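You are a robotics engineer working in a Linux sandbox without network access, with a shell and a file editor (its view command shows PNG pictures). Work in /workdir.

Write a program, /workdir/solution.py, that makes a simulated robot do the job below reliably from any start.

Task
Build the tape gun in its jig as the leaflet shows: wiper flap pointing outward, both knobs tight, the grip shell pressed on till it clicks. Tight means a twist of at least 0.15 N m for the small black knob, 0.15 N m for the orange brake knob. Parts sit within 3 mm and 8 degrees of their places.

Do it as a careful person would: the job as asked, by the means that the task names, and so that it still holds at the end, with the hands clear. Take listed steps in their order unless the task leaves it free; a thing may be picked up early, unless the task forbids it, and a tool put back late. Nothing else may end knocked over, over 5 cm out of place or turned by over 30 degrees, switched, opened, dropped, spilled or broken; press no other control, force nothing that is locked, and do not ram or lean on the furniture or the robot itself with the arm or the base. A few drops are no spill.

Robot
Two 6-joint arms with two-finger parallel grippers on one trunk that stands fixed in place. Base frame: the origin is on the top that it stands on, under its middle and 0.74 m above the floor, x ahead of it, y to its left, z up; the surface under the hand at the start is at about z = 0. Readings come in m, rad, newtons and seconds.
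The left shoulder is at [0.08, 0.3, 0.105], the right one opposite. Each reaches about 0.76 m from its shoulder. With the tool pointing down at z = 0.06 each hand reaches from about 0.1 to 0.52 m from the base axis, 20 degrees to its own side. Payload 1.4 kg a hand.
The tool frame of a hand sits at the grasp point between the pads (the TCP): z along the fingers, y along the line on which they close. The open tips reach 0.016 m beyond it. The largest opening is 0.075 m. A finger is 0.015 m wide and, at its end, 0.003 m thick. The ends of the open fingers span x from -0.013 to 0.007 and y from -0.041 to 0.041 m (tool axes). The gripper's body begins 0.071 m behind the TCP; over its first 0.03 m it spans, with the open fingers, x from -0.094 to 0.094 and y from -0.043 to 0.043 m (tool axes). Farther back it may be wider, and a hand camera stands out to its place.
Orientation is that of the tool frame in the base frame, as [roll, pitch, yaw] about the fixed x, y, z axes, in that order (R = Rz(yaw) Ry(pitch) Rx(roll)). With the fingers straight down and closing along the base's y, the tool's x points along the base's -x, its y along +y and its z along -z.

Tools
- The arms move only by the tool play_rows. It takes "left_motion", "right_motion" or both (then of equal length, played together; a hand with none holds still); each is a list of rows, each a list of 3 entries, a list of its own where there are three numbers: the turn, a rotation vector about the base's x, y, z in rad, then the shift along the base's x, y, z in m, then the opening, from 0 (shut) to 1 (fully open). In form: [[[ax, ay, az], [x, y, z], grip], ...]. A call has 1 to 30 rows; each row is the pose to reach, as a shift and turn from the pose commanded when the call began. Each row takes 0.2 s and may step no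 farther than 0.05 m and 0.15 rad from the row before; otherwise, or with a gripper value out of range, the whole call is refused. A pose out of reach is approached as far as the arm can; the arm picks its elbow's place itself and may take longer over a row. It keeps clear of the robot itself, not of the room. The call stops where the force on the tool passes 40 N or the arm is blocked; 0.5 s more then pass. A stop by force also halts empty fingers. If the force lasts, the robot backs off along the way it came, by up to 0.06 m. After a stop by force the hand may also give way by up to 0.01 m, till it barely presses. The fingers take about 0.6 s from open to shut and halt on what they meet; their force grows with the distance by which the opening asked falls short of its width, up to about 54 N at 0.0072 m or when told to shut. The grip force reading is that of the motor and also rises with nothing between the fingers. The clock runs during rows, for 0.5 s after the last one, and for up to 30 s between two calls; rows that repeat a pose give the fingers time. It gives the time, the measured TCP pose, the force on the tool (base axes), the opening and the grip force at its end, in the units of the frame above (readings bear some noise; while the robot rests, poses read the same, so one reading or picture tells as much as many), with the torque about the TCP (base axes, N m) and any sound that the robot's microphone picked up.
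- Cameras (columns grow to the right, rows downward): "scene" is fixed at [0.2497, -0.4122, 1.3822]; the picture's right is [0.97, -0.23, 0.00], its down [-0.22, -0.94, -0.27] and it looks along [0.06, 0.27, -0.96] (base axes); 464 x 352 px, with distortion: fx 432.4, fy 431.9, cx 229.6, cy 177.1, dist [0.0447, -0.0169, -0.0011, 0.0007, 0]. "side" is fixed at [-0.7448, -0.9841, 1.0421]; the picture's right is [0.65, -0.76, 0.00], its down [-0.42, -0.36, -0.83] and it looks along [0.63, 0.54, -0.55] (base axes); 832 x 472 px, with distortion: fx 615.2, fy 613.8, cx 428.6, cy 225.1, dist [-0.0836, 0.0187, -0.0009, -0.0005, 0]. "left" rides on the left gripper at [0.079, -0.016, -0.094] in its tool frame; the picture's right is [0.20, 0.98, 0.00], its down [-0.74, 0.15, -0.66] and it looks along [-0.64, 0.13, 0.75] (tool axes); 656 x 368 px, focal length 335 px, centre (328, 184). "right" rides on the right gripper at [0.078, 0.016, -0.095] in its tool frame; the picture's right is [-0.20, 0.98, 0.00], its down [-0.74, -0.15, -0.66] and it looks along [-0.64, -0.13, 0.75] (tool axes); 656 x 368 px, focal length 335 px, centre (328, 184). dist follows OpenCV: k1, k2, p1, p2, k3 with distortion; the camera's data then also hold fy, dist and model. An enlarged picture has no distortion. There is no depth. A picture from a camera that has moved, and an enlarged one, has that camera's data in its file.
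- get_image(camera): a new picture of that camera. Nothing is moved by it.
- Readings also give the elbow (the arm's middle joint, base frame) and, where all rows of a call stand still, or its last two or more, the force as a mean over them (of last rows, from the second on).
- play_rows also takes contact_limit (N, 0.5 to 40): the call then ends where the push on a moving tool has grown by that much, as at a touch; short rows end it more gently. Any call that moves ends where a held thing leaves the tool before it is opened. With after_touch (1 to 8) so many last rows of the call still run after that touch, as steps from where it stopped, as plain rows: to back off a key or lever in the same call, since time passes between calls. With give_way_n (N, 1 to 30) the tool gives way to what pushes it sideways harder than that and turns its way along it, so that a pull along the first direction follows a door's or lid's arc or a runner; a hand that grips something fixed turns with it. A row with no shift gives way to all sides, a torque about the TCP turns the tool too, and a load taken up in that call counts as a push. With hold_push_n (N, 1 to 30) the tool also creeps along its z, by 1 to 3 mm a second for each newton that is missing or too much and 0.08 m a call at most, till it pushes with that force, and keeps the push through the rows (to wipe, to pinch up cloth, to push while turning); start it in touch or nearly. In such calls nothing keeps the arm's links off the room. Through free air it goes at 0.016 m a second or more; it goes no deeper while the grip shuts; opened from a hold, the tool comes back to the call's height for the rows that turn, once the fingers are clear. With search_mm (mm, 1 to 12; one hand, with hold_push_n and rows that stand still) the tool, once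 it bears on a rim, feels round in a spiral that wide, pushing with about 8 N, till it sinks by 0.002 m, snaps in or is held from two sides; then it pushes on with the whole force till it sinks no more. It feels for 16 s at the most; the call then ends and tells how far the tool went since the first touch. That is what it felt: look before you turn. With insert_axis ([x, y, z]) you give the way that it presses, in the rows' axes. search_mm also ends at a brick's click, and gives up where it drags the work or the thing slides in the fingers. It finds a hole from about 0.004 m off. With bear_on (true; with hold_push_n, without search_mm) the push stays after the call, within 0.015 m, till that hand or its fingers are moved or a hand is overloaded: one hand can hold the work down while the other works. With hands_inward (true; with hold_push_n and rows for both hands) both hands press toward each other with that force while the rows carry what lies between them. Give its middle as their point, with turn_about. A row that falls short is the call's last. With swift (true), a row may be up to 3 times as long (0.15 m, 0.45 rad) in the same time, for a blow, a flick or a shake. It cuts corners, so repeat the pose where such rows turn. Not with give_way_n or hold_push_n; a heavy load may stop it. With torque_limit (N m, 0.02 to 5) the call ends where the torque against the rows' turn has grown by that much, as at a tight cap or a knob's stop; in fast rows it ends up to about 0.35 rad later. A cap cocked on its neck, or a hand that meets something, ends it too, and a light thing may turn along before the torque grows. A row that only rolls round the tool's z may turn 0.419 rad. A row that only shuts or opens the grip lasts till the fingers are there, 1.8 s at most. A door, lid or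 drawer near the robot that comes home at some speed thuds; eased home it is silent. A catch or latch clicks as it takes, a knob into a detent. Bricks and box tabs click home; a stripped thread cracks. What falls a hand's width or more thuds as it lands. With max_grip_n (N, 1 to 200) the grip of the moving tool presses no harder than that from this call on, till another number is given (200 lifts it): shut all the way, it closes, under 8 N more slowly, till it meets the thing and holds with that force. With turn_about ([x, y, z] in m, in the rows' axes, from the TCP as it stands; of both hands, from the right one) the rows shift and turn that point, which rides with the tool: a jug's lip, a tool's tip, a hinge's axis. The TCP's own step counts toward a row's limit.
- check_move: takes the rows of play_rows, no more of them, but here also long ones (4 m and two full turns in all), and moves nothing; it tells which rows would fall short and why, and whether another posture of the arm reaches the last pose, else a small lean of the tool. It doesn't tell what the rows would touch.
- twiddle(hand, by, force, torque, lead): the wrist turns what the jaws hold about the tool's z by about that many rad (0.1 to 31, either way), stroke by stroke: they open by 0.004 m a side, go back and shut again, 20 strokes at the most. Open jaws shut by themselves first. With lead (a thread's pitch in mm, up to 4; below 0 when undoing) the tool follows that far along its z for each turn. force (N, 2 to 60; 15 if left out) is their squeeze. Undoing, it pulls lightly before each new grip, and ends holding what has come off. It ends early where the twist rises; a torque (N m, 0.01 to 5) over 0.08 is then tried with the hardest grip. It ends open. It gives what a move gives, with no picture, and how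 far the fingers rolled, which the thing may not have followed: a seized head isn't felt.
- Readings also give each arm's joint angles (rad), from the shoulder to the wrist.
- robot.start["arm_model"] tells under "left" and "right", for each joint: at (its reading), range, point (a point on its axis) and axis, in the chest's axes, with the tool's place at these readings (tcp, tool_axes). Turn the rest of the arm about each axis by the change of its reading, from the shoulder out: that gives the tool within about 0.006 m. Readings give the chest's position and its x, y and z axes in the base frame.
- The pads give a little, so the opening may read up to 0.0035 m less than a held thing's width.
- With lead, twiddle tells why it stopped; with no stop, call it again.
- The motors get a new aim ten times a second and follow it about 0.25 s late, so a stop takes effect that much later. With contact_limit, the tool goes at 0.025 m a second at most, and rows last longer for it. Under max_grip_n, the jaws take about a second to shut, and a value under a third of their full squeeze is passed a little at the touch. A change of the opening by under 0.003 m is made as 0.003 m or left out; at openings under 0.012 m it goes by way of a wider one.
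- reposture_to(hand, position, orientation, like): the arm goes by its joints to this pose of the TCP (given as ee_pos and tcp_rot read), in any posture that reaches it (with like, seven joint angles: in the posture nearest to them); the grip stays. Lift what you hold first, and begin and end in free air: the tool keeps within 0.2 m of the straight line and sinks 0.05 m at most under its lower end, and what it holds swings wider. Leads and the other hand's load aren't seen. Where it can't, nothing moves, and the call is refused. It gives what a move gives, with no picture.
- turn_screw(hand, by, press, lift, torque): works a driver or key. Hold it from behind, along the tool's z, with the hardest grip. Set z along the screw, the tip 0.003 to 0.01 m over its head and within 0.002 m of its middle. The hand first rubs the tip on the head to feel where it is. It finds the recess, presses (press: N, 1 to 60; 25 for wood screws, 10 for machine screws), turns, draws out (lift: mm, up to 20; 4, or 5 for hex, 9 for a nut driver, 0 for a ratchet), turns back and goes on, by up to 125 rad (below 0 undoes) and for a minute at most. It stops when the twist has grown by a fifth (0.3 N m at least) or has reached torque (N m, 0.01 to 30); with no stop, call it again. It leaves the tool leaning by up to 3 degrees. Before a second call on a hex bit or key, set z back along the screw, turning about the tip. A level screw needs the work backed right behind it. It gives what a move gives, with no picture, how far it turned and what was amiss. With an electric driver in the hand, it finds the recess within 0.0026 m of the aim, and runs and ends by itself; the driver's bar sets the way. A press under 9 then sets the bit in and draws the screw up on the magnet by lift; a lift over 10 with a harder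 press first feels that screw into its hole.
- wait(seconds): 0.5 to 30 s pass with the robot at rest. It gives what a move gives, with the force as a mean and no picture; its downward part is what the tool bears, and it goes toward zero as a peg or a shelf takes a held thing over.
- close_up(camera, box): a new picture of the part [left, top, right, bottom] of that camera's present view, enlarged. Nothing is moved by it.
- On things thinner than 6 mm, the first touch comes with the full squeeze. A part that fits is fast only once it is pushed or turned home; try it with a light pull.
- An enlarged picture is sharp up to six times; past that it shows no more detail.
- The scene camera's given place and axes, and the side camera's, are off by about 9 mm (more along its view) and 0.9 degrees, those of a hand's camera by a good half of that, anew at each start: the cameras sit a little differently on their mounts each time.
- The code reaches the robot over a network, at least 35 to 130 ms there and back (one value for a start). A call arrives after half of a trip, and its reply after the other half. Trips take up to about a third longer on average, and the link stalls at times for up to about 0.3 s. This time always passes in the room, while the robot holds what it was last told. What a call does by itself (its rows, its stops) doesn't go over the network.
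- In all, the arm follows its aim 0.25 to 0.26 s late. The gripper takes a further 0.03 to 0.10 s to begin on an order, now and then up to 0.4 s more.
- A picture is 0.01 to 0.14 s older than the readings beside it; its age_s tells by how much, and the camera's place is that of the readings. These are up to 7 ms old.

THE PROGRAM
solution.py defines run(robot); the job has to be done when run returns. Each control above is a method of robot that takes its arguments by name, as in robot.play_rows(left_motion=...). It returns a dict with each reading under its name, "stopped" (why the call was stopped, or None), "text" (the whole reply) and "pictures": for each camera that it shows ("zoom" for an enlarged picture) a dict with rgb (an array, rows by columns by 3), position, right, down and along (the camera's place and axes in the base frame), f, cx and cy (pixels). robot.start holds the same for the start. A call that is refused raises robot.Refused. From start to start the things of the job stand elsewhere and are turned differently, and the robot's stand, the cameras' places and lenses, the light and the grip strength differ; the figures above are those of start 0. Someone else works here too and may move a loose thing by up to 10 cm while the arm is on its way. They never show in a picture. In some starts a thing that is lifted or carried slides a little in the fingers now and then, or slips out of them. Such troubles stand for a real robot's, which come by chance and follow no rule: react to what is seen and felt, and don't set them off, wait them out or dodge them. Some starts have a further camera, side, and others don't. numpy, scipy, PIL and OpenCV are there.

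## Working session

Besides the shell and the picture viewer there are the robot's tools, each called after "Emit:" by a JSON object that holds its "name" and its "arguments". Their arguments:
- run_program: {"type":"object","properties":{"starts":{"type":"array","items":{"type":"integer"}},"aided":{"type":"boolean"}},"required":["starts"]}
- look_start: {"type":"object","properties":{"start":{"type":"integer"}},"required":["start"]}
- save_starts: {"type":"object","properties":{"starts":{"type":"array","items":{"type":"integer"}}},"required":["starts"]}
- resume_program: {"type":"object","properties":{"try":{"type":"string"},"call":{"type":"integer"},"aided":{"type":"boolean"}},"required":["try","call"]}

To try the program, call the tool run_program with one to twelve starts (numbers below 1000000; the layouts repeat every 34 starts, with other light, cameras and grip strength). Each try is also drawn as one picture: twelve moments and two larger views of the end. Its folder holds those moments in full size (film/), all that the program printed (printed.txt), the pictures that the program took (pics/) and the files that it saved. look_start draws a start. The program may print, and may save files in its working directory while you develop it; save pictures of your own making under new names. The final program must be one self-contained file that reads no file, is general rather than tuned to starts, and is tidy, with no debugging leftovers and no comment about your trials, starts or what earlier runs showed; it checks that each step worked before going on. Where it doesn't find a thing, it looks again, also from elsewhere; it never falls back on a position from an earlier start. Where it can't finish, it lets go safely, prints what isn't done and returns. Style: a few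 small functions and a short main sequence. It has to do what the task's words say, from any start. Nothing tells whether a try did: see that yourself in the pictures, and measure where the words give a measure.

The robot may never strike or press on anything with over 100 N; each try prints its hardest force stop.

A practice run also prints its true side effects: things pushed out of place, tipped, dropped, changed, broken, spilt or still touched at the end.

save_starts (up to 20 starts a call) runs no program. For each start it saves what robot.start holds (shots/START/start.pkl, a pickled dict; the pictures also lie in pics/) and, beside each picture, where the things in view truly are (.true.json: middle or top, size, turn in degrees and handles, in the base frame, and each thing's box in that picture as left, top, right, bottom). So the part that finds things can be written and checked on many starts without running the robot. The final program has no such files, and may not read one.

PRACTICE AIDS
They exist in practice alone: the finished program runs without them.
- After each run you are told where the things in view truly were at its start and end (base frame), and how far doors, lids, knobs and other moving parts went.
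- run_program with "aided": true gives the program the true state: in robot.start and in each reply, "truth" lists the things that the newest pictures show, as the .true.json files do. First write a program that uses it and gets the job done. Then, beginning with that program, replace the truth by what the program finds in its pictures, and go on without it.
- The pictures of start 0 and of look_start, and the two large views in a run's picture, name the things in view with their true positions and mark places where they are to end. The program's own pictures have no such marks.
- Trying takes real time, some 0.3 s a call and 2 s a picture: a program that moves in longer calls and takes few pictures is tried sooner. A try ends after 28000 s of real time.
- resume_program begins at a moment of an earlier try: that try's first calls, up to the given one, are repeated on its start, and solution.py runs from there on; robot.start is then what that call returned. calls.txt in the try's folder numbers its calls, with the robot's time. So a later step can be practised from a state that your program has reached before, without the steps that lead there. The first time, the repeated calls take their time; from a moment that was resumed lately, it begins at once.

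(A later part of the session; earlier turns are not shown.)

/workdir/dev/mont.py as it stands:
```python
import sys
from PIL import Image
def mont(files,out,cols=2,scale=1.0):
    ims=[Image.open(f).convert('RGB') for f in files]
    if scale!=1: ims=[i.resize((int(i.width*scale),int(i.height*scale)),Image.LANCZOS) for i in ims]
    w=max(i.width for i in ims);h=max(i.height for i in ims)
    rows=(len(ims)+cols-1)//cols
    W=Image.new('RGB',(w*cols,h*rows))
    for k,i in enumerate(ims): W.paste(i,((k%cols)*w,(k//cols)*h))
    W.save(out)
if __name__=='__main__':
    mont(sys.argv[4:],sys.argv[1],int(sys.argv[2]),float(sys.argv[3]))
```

View /workdir/view/a.png

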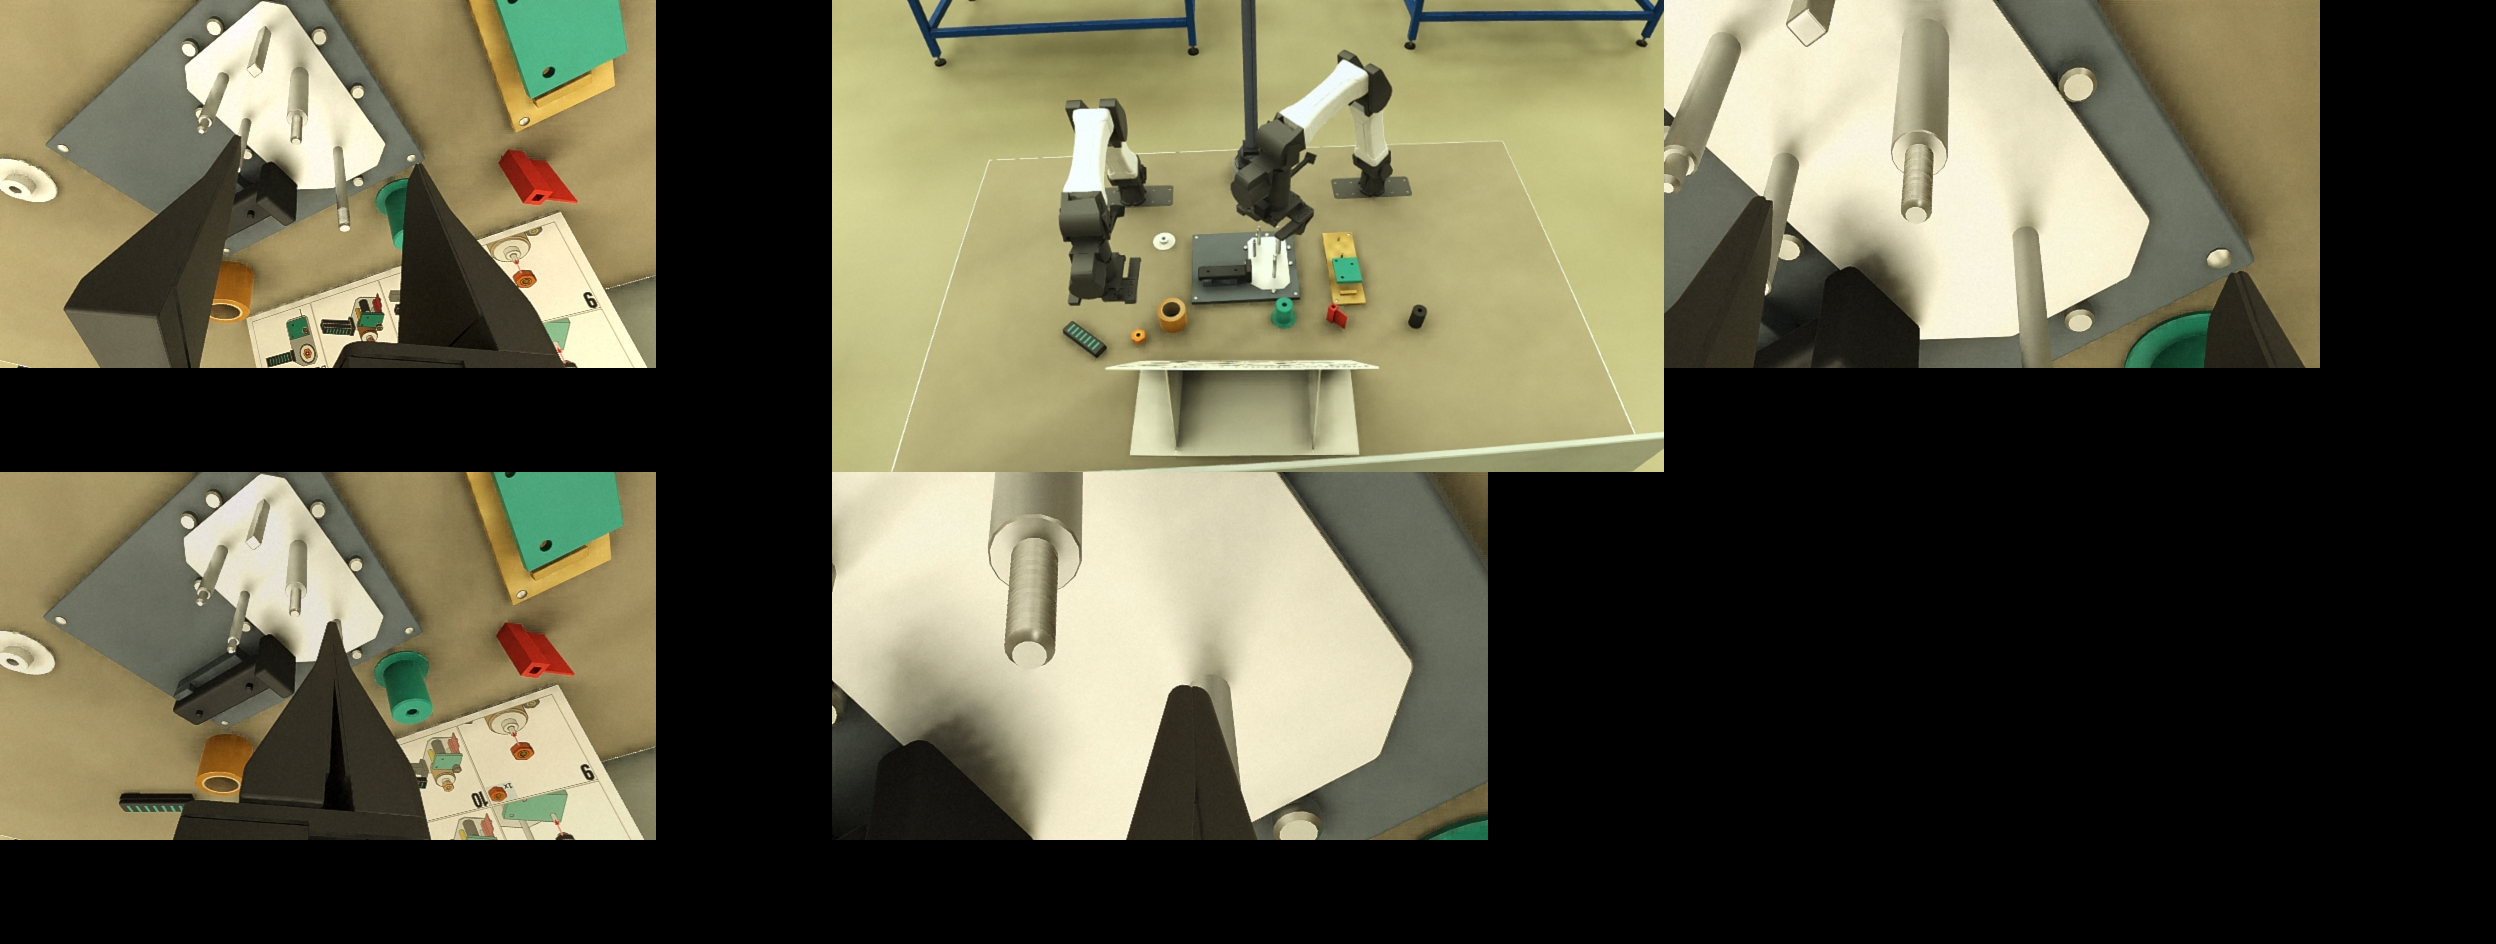

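```bash
cd /workdir; cat > dev/kin.py <<'E'
import numpy as np
from scipy.spatial.transform import Rotation
SIDE={'left':1,'right':-1}
def rot(v): return Rotation.from_rotvec(v).as_matrix()
def rotvec(R): return Rotation.from_matrix(R).as_rotvec()
def pose(R=np.eye(3),p=(0,0,0)):
    T=np.eye(4);T[:3,:3]=R;T[:3,3]=p;return T
def inv(T):
    return pose(T[:3,:3].T,-T[:3,:3].T@T[:3,3])
DOWN=np.diag([-1.,1,-1])
PTS=np.array([[0,0,0],[.02,0,.105],[.02,0,.369],[.265,0,.429],[.265,0,.355],[.265,0,.355]])
AX=np.array([[0,0,1.],[0,1,0],[0,1,0],[0,1,0],[1,0,0],[0,0,1]])
TCP0=np.array([.221,0,.1888])
def canon(hand,q7):
    s=SIDE[hand];q=np.array(q7)
    return np.array([-s*q[0],q[1],q[3]-np.pi/2,q[4]-np.pi/2,s*(q[5]-np.pi/2),s*q[6]])
def fk(hand,q,links=False):
    T=pose(p=(.06,.3*SIDE[hand],0));L=[]
    for o,a,t in zip(PTS,AX,q):
        r=rot(a*t);T=T@pose(r,o-r@o);L.append(T)
    E=T@pose(DOWN,TCP0)
    return (E,L) if links else E
def ik(hand,T):
    x,z=T[:3,0],T[:3,2]
    v=T[:3,3]-.1662*z-.044*x-(.06,.3*SIDE[hand],.105)
    q1=np.arctan2(v[1],v[0]);B=rot([0,0,-q1])
    v,x,z=B@v,B@x,B@z
    q5=np.arcsin(np.clip(z[1],-1,1));pitch=np.arctan2(-z[0],-z[2])
    r,h=v[0]-.02+.074*np.sin(pitch),v[2]+.074*np.cos(pitch)
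    a,b=.264,np.hypot(.245,.06);d=np.hypot(r,h)
    if d>a+b-.002: return None
    q2=np.arctan2(r,h)-np.arccos((a*a+d*d-b*b)/(2*a*d))
    q3=np.pi-np.arccos((a*a+b*b-d*d)/(2*a*b))-np.arctan2(.245,.06)
    xr=-(rot([0,pitch,0])@rot([q5,0,0])).T@x
    return np.array([q1,q2,q3,pitch-q2-q3,q5,np.arctan2(xr[1],xr[0])])
LO=np.array([-2.58,-1.535,-1.535,-3.106,-1.535,-2.059]);HI=np.array([2.58,2.059,1.483,-.035,1.535,2.059])
def margin(hand,T):
    q=ik(hand,T)
    return -1 if q is None else min((q-LO).min(),(HI-q).min())
def tool(p,yaw,tilt=0,lean=0):
    return pose(rot([0,0,yaw])@rot([0,-tilt,0])@rot([lean,0,0])@DOWN,p)
def read_pose(r,hand):
    return pose(Rotation.from_euler('xyz',r[hand+'_tcp_rot']).as_matrix(),r[hand+'_ee_pos'])
E
cat > dev/t.py <<'E'
import sys;sys.path.insert(0,'dev')
from kin import *
import pickle
np.set_printoptions(precision=4,suppress=True,linewidth=160)
for s in (0,12,2):
    d=pickle.load(open(f'shots/{s}/start.pkl','rb'))
    for h in SIDE:
        q=canon(h,d[h+'_joint angles']);T=read_pose(d,h)
        print(q,ik(h,T)-q,(fk(h,q)-T)[:3,3])
        p=d['pictures'][h];C=pose(np.array([p['right'],p['down'],p['along']]).T,p['position'])
        print((inv(T)@C)[:3].ravel())
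T=fk('right',np.array([.3,.2,.1,-.9,.4,.7]));print(ik('right',T))
for z in (.01,.03,.06,.08,.1,.12,.14,.16):
    o=[]
    for tilt in (0,10,20,30,40):
      for yaw in (0,90):
        rs=[r for r in np.arange(.05,.8,.005) if margin('left',tool([.06+r,.3,z],0,0)@np.eye(4) if 0 else pose(rot([0,-np.radians(tilt),0])@rot([0,0,np.radians(yaw)])@DOWN,[.06+r,.3,z]))>0.02]
        o.append(f'{rs[0]:.2f}-{rs[-1]:.3f}' if rs else '-')
    print(z,o)
E
python3 dev/t.py
```

```text
[-0.007   0.447  -0.2478 -0.1658 -0.0068  0.007 ] [ 0.0002 -0.0015  0.0025 -0.0014 -0.001   0.0004] [0.0002 0.0001 0.0001]
[ 0.2032 -0.7392 -0.6421  0.0791  0.9791  0.153   0.1337 -0.016  -0.0006 -0.6559  0.7548 -0.0937]
[ 0.007   0.463  -0.2848 -0.1498  0.0088 -0.005 ] [-0.0002  0.0009 -0.0007  0.0014 -0.     -0.0002] [0.0001 0.0001 0.0001]
[-0.2015 -0.7382 -0.6437  0.0784  0.9795 -0.1516 -0.133   0.017   0.0007 -0.6574  0.7536 -0.0957]
[ 1.019   0.389  -0.1468 -0.2548  0.0142 -1.018 ] [ 0.0009  0.0008  0.0013 -0.0008  0.001  -0.0004] [ 0.0005 -0.0001  0.0005]
[ 0.2034 -0.7373 -0.6442  0.078   0.9791  0.1523  0.1349 -0.017  -0.0014 -0.6582  0.7529 -0.0952]
[ 0.007   0.464  -0.2898 -0.1418  0.0048 -0.007 ] [ 0.0001 -0.0018  0.0026 -0.0023 -0.      0.0005] [ 0.0001 -0.      0.0001]
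[-0.2042 -0.7382 -0.6429  0.0772  0.979  -0.1555 -0.1321  0.0151 -0.0025 -0.6564  0.7544 -0.0964]
[-0.007   0.449  -0.2668 -0.1628 -0.0068  0.009 ] [ 0.0002 -0.0019  0.0021 -0.0007  0.     -0.0006] [ 0.0003 -0.0001 -0.0001]
[ 0.2027 -0.7391 -0.6423  0.0776  0.9793  0.1529  0.133  -0.0156 -0.0001 -0.6559  0.7549 -0.0951]
[-1.03    0.024   0.2322 -0.2718 -0.0052  1.023 ] [ 0.0011  0.0007  0.0003 -0.0007  0.0005  0.0003] [-0.0004 -0.      0.0002]
[-0.2024 -0.7389 -0.6426  0.0787  0.9793 -0.1523 -0.1332  0.017   0.0006 -0.6563  0.7545 -0.0963]
[ 0.3  0.2  0.1 -0.9  0.4  0.7]
0.01 ['0.05-0.465', '0.05-0.510', '0.05-0.510', '0.05-0.550', '0.05-0.550', '0.05-0.595', '0.07-0.595', '0.05-0.635', '0.11-0.640', '0.05-0.675']
0.03 ['0.05-0.455', '0.05-0.500', '0.05-0.500', '0.05-0.545', '0.05-0.545', '0.05-0.590', '0.05-0.590', '0.05-0.630', '0.10-0.635', '0.05-0.675']
0.06 ['0.05-0.440', '0.05-0.480', '0.05-0.490', '0.05-0.535', '0.05-0.535', '0.06-0.580', '0.05-0.580', '0.08-0.625', '0.08-0.625', '0.10-0.665']
0.08 ['0.05-0.425', '0.05-0.465', '0.05-0.480', '0.06-0.525', '0.05-0.525', '0.07-0.570', '0.05-0.570', '0.09-0.615', '0.07-0.615', '0.10-0.660']
0.1 ['0.05-0.405', '0.07-0.450', '0.05-0.470', '0.07-0.515', '0.05-0.515', '0.08-0.560', '0.05-0.560', '0.09-0.610', '0.07-0.610', '0.11-0.650']
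0.12 ['0.07-0.385', '0.10-0.425', '0.06-0.455', '0.08-0.500', '0.05-0.505', '0.08-0.550', '0.05-0.550', '0.10-0.600', '0.07-0.600', '0.11-0.645']
0.14 ['0.09-0.355', '0.13-0.395', '0.07-0.435', '0.10-0.485', '0.06-0.490', '0.09-0.540', '0.05-0.540', '0.10-0.590', '0.07-0.590', '0.12-0.635']
0.16 ['0.14-0.310', '0.17-0.350', '0.10-0.410', '0.12-0.460', '0.07-0.480', '0.11-0.530', '0.06-0.530', '0.11-0.575', '0.07-0.580', '0.12-0.625']
```

```bash
cd /workdir; cat > dev/logger.py <<'E'
import json as _json
class Logged:
    """Development wrapper: logs every call and its readings."""
    def __init__(s,robot):
        s.r=robot;s.n=0;s.start=robot.start;s.Refused=robot.Refused;s.f=open('log.jsonl','w');s.w('start',{},robot.start)
    def w(s,name,kw,r):
        d={k:v for k,v in r.items() if k not in('pictures','arm_model')}
        s.f.write(_json.dumps({'n':s.n,'call':name,'kw':kw,'r':d},default=lambda o:o.tolist() if hasattr(o,'tolist') else str(o))+'\n');s.f.flush()
    def __getattr__(s,name):
        def f(**kw):
            s.n+=1
            r=getattr(s.r,name)(**kw);s.w(name,kw,r);return r
        return f
E
cat > dev/exp1.py <<'E'
def rpy(T): return Rotation.from_matrix(T[:3,:3]).as_euler('xyz').tolist()
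def run(robot):
    robot=Logged(robot)
    rng=np.random.default_rng(1)
    th={t['name']:t for t in robot.start['truth']}
    fc=np.array(th['tape gun frame']['centre'])
    CAM=np.array([.078,0,-.095]);AL=np.array([-.64,0,.755])
    for hand in ('left','right'):
        s=SIDE[hand];n=0
        home=tool([.25,.38*s,.17],.4*s,.3)
        robot.reposture_to(hand=hand,position=home[:3,3].tolist(),orientation=rpy(home))
    for hand in ('left','right'):
        s=SIDE[hand];n=0
        poses=[]
        while len(poses)<45:
            aim=fc+[rng.uniform(-.05,.03),rng.uniform(-.02,.07),-.03]
            base=np.arctan2(aim[1]-.3*s,aim[0]-.06)
            R=rot([0,0,base])@rot([rng.uniform(-.25,.25),-rng.uniform(-.1,.6),0])@rot([0,0,rng.uniform(-1.9,1.9)])@DOWN
            d=rng.uniform(.17,.33)
            c=aim-R@(AL+[.25,0,.2])*d
            T=pose(R,c-R@CAM)
            if T[2,3]<.125 or c[2]<.14 or margin(hand,T)<.06 or T[0,3]>fc[0]+.13 or T[0,3]<.17: continue
            poses.append(T)
        poses.sort(key=lambda T:ik(hand,T)[5])
        for T in poses:
            try: robot.reposture_to(hand=hand,position=T[:3,3].tolist(),orientation=rpy(T))
            except robot.Refused as e:
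                print(e);continue
            robot.get_image(camera=hand)
        home=tool([.25,.38*s,.17],.4*s,.3)
        robot.reposture_to(hand=hand,position=home[:3,3].tolist(),orientation=rpy(home))
E
cat dev/kin.py dev/logger.py dev/exp1.py > solution.py
```

```text
(no output)
```

Emit:
{"name": "run_program", "arguments": {"starts": [10,1], "aided": true}}

```text
start 10: the program ran to its end; ended at 109 s after 184 calls; force stops 0; side effects: none; picture: runs/006_start10/film.png
truly, at the start (base frame, m): pressure roller middle [0.463, 0.324, 0.025], turned -163.0 degrees; guide roller middle [0.126, 0.015, 0.025], turned 43.0 degrees; tape wiper middle [0.453, 0.156, 0.025], turned -135.0 degrees; roller cover middle [0.329, 0.194, 0.019], turned -91.0 degrees; tape hub middle [0.432, 0.045, 0.026], turned 23.0 degrees; small tape roll middle [0.429, -0.188, 0.024], turned -99.0 degrees; retaining disc middle [0.21, -0.217, 0.007], turned 167.0 degrees; small black knob middle [0.128, 0.061, 0.008], turned 51.0 degrees; orange brake knob middle [0.467, -0.258, 0.008], turned -146.0 degrees; grip shell middle [0.467, -0.371, 0.008], turned 141.0 degrees; tape gun frame middle [0.294, -0.034, 0.053], turned 0.0 degrees; tape gun leaflet middle [0.629, -0.045, 0.133], turned -93.0 degrees
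truly, at the end (base frame, m): pressure roller middle [0.463, 0.324, 0.025], turned -163.0 degrees; guide roller middle [0.126, 0.015, 0.025], turned 43.0 degrees; tape wiper middle [0.453, 0.156, 0.025], turned -135.0 degrees; roller cover middle [0.329, 0.194, 0.019], turned -91.0 degrees; tape hub middle [0.432, 0.045, 0.026], turned 23.0 degrees; small tape roll middle [0.429, -0.188, 0.024], turned -99.0 degrees; retaining disc middle [0.21, -0.217, 0.007], turned 167.0 degrees; small black knob middle [0.128, 0.061, 0.008], turned 51.0 degrees; orange brake knob middle [0.467, -0.258, 0.008], turned -146.0 degrees; grip shell middle [0.467, -0.371, 0.008], turned 141.0 degrees; tape gun frame middle [0.294, -0.034, 0.053], turned 0.0 degrees

start 1: the program ran to its end; ended at 105 s after 184 calls; force stops 0; side effects: none; picture: runs/006_start1/film.png
truly, at the start (base frame, m): pressure roller middle [0.165, 0.076, 0.025], turned 37.0 degrees; guide roller middle [0.44, 0.339, 0.025], turned 33.0 degrees; tape wiper middle [0.204, 0.0, 0.025], turned 94.0 degrees; roller cover middle [0.413, 0.24, 0.02], turned -90.0 degrees; tape hub middle [0.221, -0.097, 0.026], turned 104.0 degrees; small tape roll middle [0.509, -0.273, 0.024], turned 87.0 degrees; retaining disc middle [0.481, -0.102, 0.007], turned 69.0 degrees; small black knob middle [0.462, 0.047, 0.008], turned 114.0 degrees; orange brake knob middle [0.468, 0.11, 0.008], turned 55.0 degrees; grip shell middle [0.406, -0.218, 0.008], turned 114.0 degrees; tape gun frame middle [0.344, 0.016, 0.053], turned 0.0 degrees; tape gun leaflet middle [0.653, 0.126, 0.133], turned -96.0 degrees
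truly, at the end (base frame, m): pressure roller middle [0.165, 0.076, 0.025], turned 37.0 degrees; guide roller middle [0.44, 0.339, 0.025], turned 33.0 degrees; tape wiper middle [0.204, 0.0, 0.025], turned 94.0 degrees; roller cover middle [0.413, 0.24, 0.02], turned -90.0 degrees; tape hub middle [0.221, -0.097, 0.026], turned 104.0 degrees; small tape roll middle [0.509, -0.273, 0.024], turned 87.0 degrees; retaining disc middle [0.481, -0.102, 0.007], turned 69.0 degrees; small black knob middle [0.462, 0.047, 0.008], turned 114.0 degrees; orange brake knob middle [0.468, 0.11, 0.008], turned 55.0 degrees; grip shell middle [0.406, -0.218, 0.008], turned 114.0 degrees; tape gun frame middle [0.344, 0.016, 0.053], turned 0.0 degrees
```

```bash
cd /workdir; ls runs
```

```text
003_start10
004_start12
005_start10
006_start1
006_start10
```

```bash
cd /workdir; ls runs/006_start10/pics/*_right.png | wc -l; python3 dev/mont.py view/a.png 3 1 $(ls runs/006_start10/pics/*_right.png | sed -n '3~5p' | head -9)
```

```text
46
```

View /workdir/view/a.png

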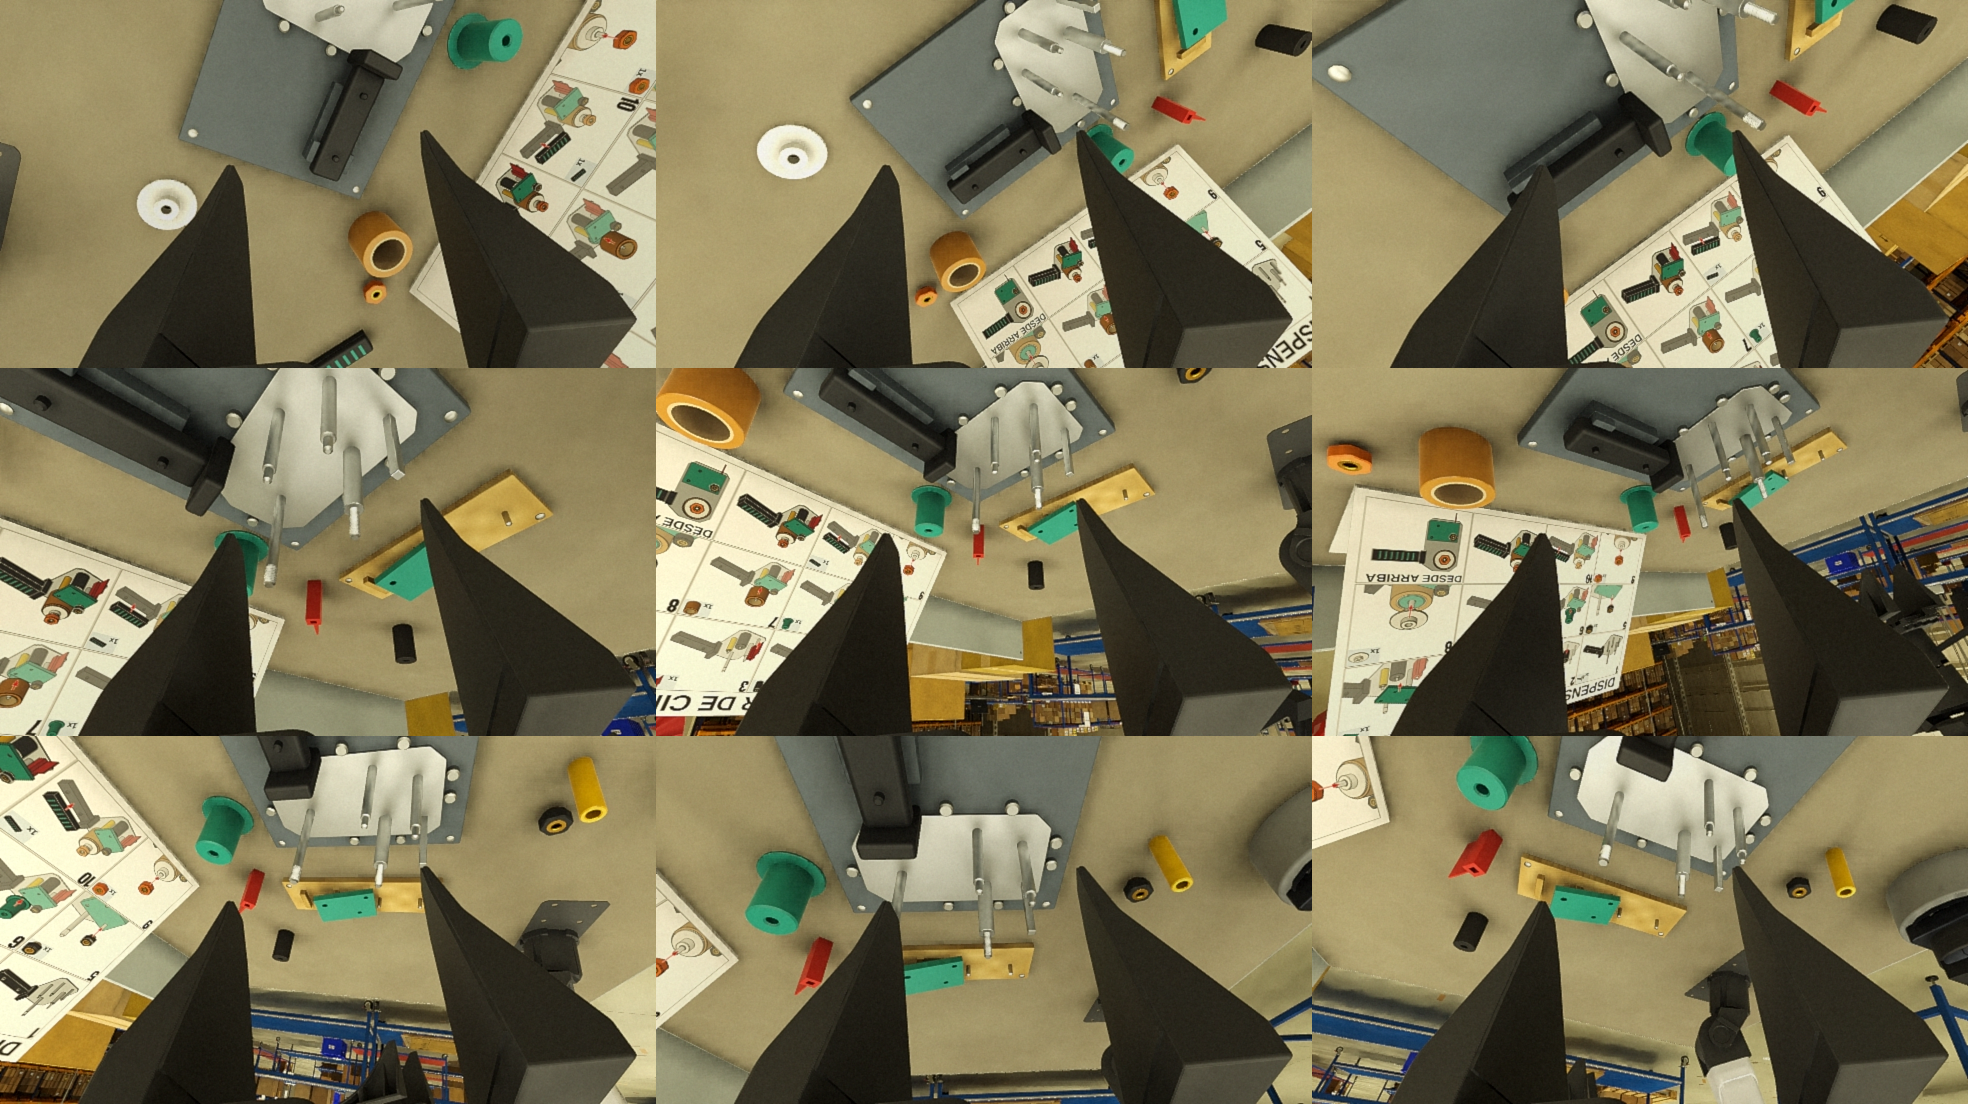

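```bash
cd /workdir; cat > dev/util.py <<'E'
import json,glob,os,sys,pickle
import numpy as np,cv2
from PIL import Image
np.set_printoptions(precision=4,suppress=True,linewidth=170)
def loadpic(path):
    p=json.load(open(path[:-4]+'.json'));p['rgb']=np.array(Image.open(path).convert('RGB'));return p
def loadlog(run):
    return [json.loads(l) for l in open(run+'/log.jsonl')]
def backproject(p,uv,z):
    d=np.array(p['along'])+np.array(p['right'])*(uv[0]-p['cx'])/p['f']+np.array(p['down'])*(uv[1]-p['cy'])/p['f']
    o=np.array(p['position']);return o+d*(z-o[2])/d[2]
def sheet(ims,out,cols=3,scale=1.0):
    if scale!=1: ims=[cv2.resize(i,None,fx=scale,fy=scale,interpolation=cv2.INTER_AREA if scale<1 else cv2.INTER_CUBIC) for i in ims]
    w=max(i.shape[1] for i in ims);h=max(i.shape[0] for i in ims)
    rows=(len(ims)+cols-1)//cols
    W=np.zeros((h*rows,w*min(cols,len(ims)),3),np.uint8)
    for k,i in enumerate(ims): W[(k//cols)*h:(k//cols)*h+i.shape[0],(k%cols)*w:(k%cols)*w+i.shape[1]]=i
    Image.fromarray(W).save(out)
E
cat > dev/t.py <<'E'
import sys;sys.path.insert(0,'dev')
from util import *
p=loadpic('runs/003_start10/pics/006_zoom.png')
def B(u,v,z): return backproject(p,(u/1.8,v/1.8),z)[:2]*1000
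pl=np.array([B(*u,.016) for u in [(168,113),(294,113),(366,160),(366,470),(330,507),(155,507),(121,478),(126,155)]])
h=np.array([B(*u,.034) for u in [(391,156),(678,156),(678,239),(391,239)]])
o=np.array([(pl[:,0].max()+pl[:,0].min())/2,(pl[:,1].max()+h[:,1].min())/2]);print(o)
np.set_printoptions(precision=1)
def S(n,L,z): print(n,[tuple((B(*u,z)-o).round(1).tolist()) for u in L])
print(pl-o,h-o)
S('base',[(79,62),(709,62),(722,566),(69,566)],.012)
S('bases',[(217,200),(177,382),(174,470),(293,455),(328,363)],.016)
S('spindle',[(209,133)],.094);S('stud',[(166,328)],.085);S('sq',[(168,438)],.06);S('r',[(291,415),(326,318)],.075)
S('pins',[(230,96),(107,289),(105,410),(381,302),(382,424),(237,521),(299,521)],.02)
S('screws',[(100,83),(685,83),(91,536),(698,537)],.012)
S('collar',[(354,133),(389,257)],.045);S('pegs',[(450,188),(619,188)],.04)
E
python3 dev/t.py
cat > dev/exp2.py <<'E'
def rpy(T): return Rotation.from_matrix(T[:3,:3]).as_euler('xyz').tolist()
def run(robot):
    robot=Logged(robot)
    th={t['name']:t for t in robot.start['truth']}
    fc=np.array(th['tape gun frame']['centre']);fc[2]=0
    CAM=np.array([.078,0,-.095]);AL=np.array([-.64,0,.755])
    def go(hand,T): return robot.reposture_to(hand=hand,position=T[:3,3].tolist(),orientation=rpy(T))
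    def zoom(hand,pic,P,size):
        d=np.array(P)-pic['position'];z=d@pic['along']
        u=pic['cx']+pic['f']*(d@pic['right'])/z;v=pic['cy']+pic['f']*(d@pic['down'])/z
        h=pic['f']*size/z/2
        robot.close_up(camera=hand,box=[int(max(0,u-h*1.78)),int(max(0,v-h)),int(min(656,u+h*1.78)),int(min(368,v+h))])
    for hand in SIDE:
        s=SIDE[hand];go(hand,tool([.25,.38*s,.17],.4*s,.3))
    for hand,T,L in [('left',tool(fc+[-.075,.07,.11],-.5,.35),[([-.02,.06,.06],.08),([.045,.06,.08],.04)]),
                   ('left',tool(fc+[-.02,.12,.10],-1.5,.35),[([-.02,.06,.06],.08),([.045,.06,.08],.04)]),
                   ('right',tool(fc+[-.03,-.04,.09],0.2,.4),[([.045,-.04,.03],.08)]),
                   ('right',tool(fc+[.02,-.10,.09],1.3,.3),[([.045,-.04,.03],.08),([.045,-.07,.04],.03)])]:
        go(hand,T)
        pic=robot.get_image(camera=hand)['pictures'][hand]
        for P,s in L: zoom(hand,pic,fc+P,s)
        s=SIDE[hand];go(hand,tool([.25,.38*s,.17],.4*s,.3))
    for n,t in th.items():
        if 'frame' in n or 'leaflet' in n: continue
        c=np.array(t['centre']);hand='left' if c[1]>0 else 'right';s=SIDE[hand]
        b=np.arctan2(c[1]-.3*s,c[0]-.06)
        for yaw,tilt in ((b,.15),(b+s*1.0,.2)):
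            T=tool([0,0,0],yaw,tilt);R=T[:3,:3]
            T[:3,3]=c-R@(AL+[.25,0,.2])*.17-R@CAM
            T[2,3]=max(T[2,3],.085)
            try: go(hand,T)
            except robot.Refused: print('no',n);continue
            pic=robot.get_image(camera=hand)['pictures'][hand]
            zoom(hand,pic,c,max(t['size'])*1.5)
        go(hand,tool([.25,.38*s,.17],.4*s,.3))
    for hand in SIDE:
        for g in (1,.8,.6,.4,.2,0):
            robot.play_rows(**{hand+'_motion':[[[0,0,0],[0,0,0],g]]})
            robot.get_image(camera=hand)
E
cat dev/kin.py dev/logger.py dev/exp2.py > solution.py
```

```text
[290.6279 -19.5869]
[[ 73.   84.5]
 [ 73.1  38.5]
 [ 55.2  12.2]
 [-59.7  11.9]
 [-73.   24.6]
 [-73.1  86.5]
 [-62.7  98.7]
 [ 57.   99.5]] [[ 51.1   3.2]
 [ 51.2 -99.5]
 [ 20.4 -98.8]
 [ 20.3   3.1]]
base [(94.0, 117.8), (94.2, -113.9), (-93.3, -113.9), (-93.5, 116.8)]
bases [(40.0, 66.1), (-27.7, 79.5), (-59.7, 80.0), (-54.3, 37.9), (-20.7, 25.6)]
spindle [(40.6, 64.9)]
stud [(-25.1, 78.8)]
sq [(-57.5, 79.3)]
r [(-52.8, 36.9), (-19.1, 25.3)]
pins [(78.2, 61.7), (5.5, 104.9), (-38.9, 104.6), (0.8, 6.7), (-43.9, 6.3), (-78.8, 57.3), (-78.8, 35.4)]
screws [(85.9, 109.9), (86.1, -104.9), (-82.8, 109.2), (-82.9, -105.6)]
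collar [(56.2, 16.3), (10.7, 3.9)]
pegs [(37.4, -17.7), (37.5, -77.7)]
```

Emit:
{"name": "run_program", "arguments": {"starts": [10], "aided": true}}

```text
start 10: the program ran to its end; ended at 72 s after 115 calls; force stops 0; side effects: none; picture: runs/007_start10/film.png
truly, at the start (base frame, m): pressure roller middle [0.463, 0.324, 0.025], turned -163.0 degrees; guide roller middle [0.126, 0.015, 0.025], turned 43.0 degrees; tape wiper middle [0.453, 0.156, 0.025], turned -135.0 degrees; roller cover middle [0.329, 0.194, 0.019], turned -91.0 degrees; tape hub middle [0.432, 0.045, 0.026], turned 23.0 degrees; small tape roll middle [0.429, -0.188, 0.024], turned -99.0 degrees; retaining disc middle [0.21, -0.217, 0.007], turned 167.0 degrees; small black knob middle [0.128, 0.061, 0.008], turned 51.0 degrees; orange brake knob middle [0.467, -0.258, 0.008], turned -146.0 degrees; grip shell middle [0.467, -0.371, 0.008], turned 141.0 degrees; tape gun frame middle [0.294, -0.034, 0.053], turned 0.0 degrees; tape gun leaflet middle [0.629, -0.045, 0.133], turned -93.0 degrees
truly, at the end (base frame, m): pressure roller middle [0.463, 0.324, 0.025], turned -163.0 degrees; guide roller middle [0.126, 0.015, 0.025], turned 43.0 degrees; tape wiper middle [0.453, 0.156, 0.025], turned -135.0 degrees; roller cover middle [0.329, 0.194, 0.019], turned -91.0 degrees; tape hub middle [0.432, 0.045, 0.026], turned 23.0 degrees; small tape roll middle [0.429, -0.188, 0.024], turned -99.0 degrees; retaining disc middle [0.21, -0.217, 0.007], turned 167.0 degrees; small black knob middle [0.128, 0.061, 0.008], turned 51.0 degrees; orange brake knob middle [0.467, -0.258, 0.008], turned -146.0 degrees; grip shell middle [0.467, -0.371,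 0.008], turned 141.0 degrees; tape gun frame middle [0.294, -0.034, 0.053], turned 0.0 degrees
```

```bash
cd /workdir; cat > dev/t.py <<'E'
import sys;sys.path.insert(0,'dev')
from util import *
fs=sorted(glob.glob('runs/007_start10/pics/*zoom.png'));print(len(fs))
ims=[loadpic(f)['rgb'][::-1,::-1] for f in fs]
sheet(ims[:7],'view/a.png',3)
sheet([i[:,100:556] for i in ims[7:]],'view/b.png',5,.85)
E
python3 dev/t.py
```

```text
27
```

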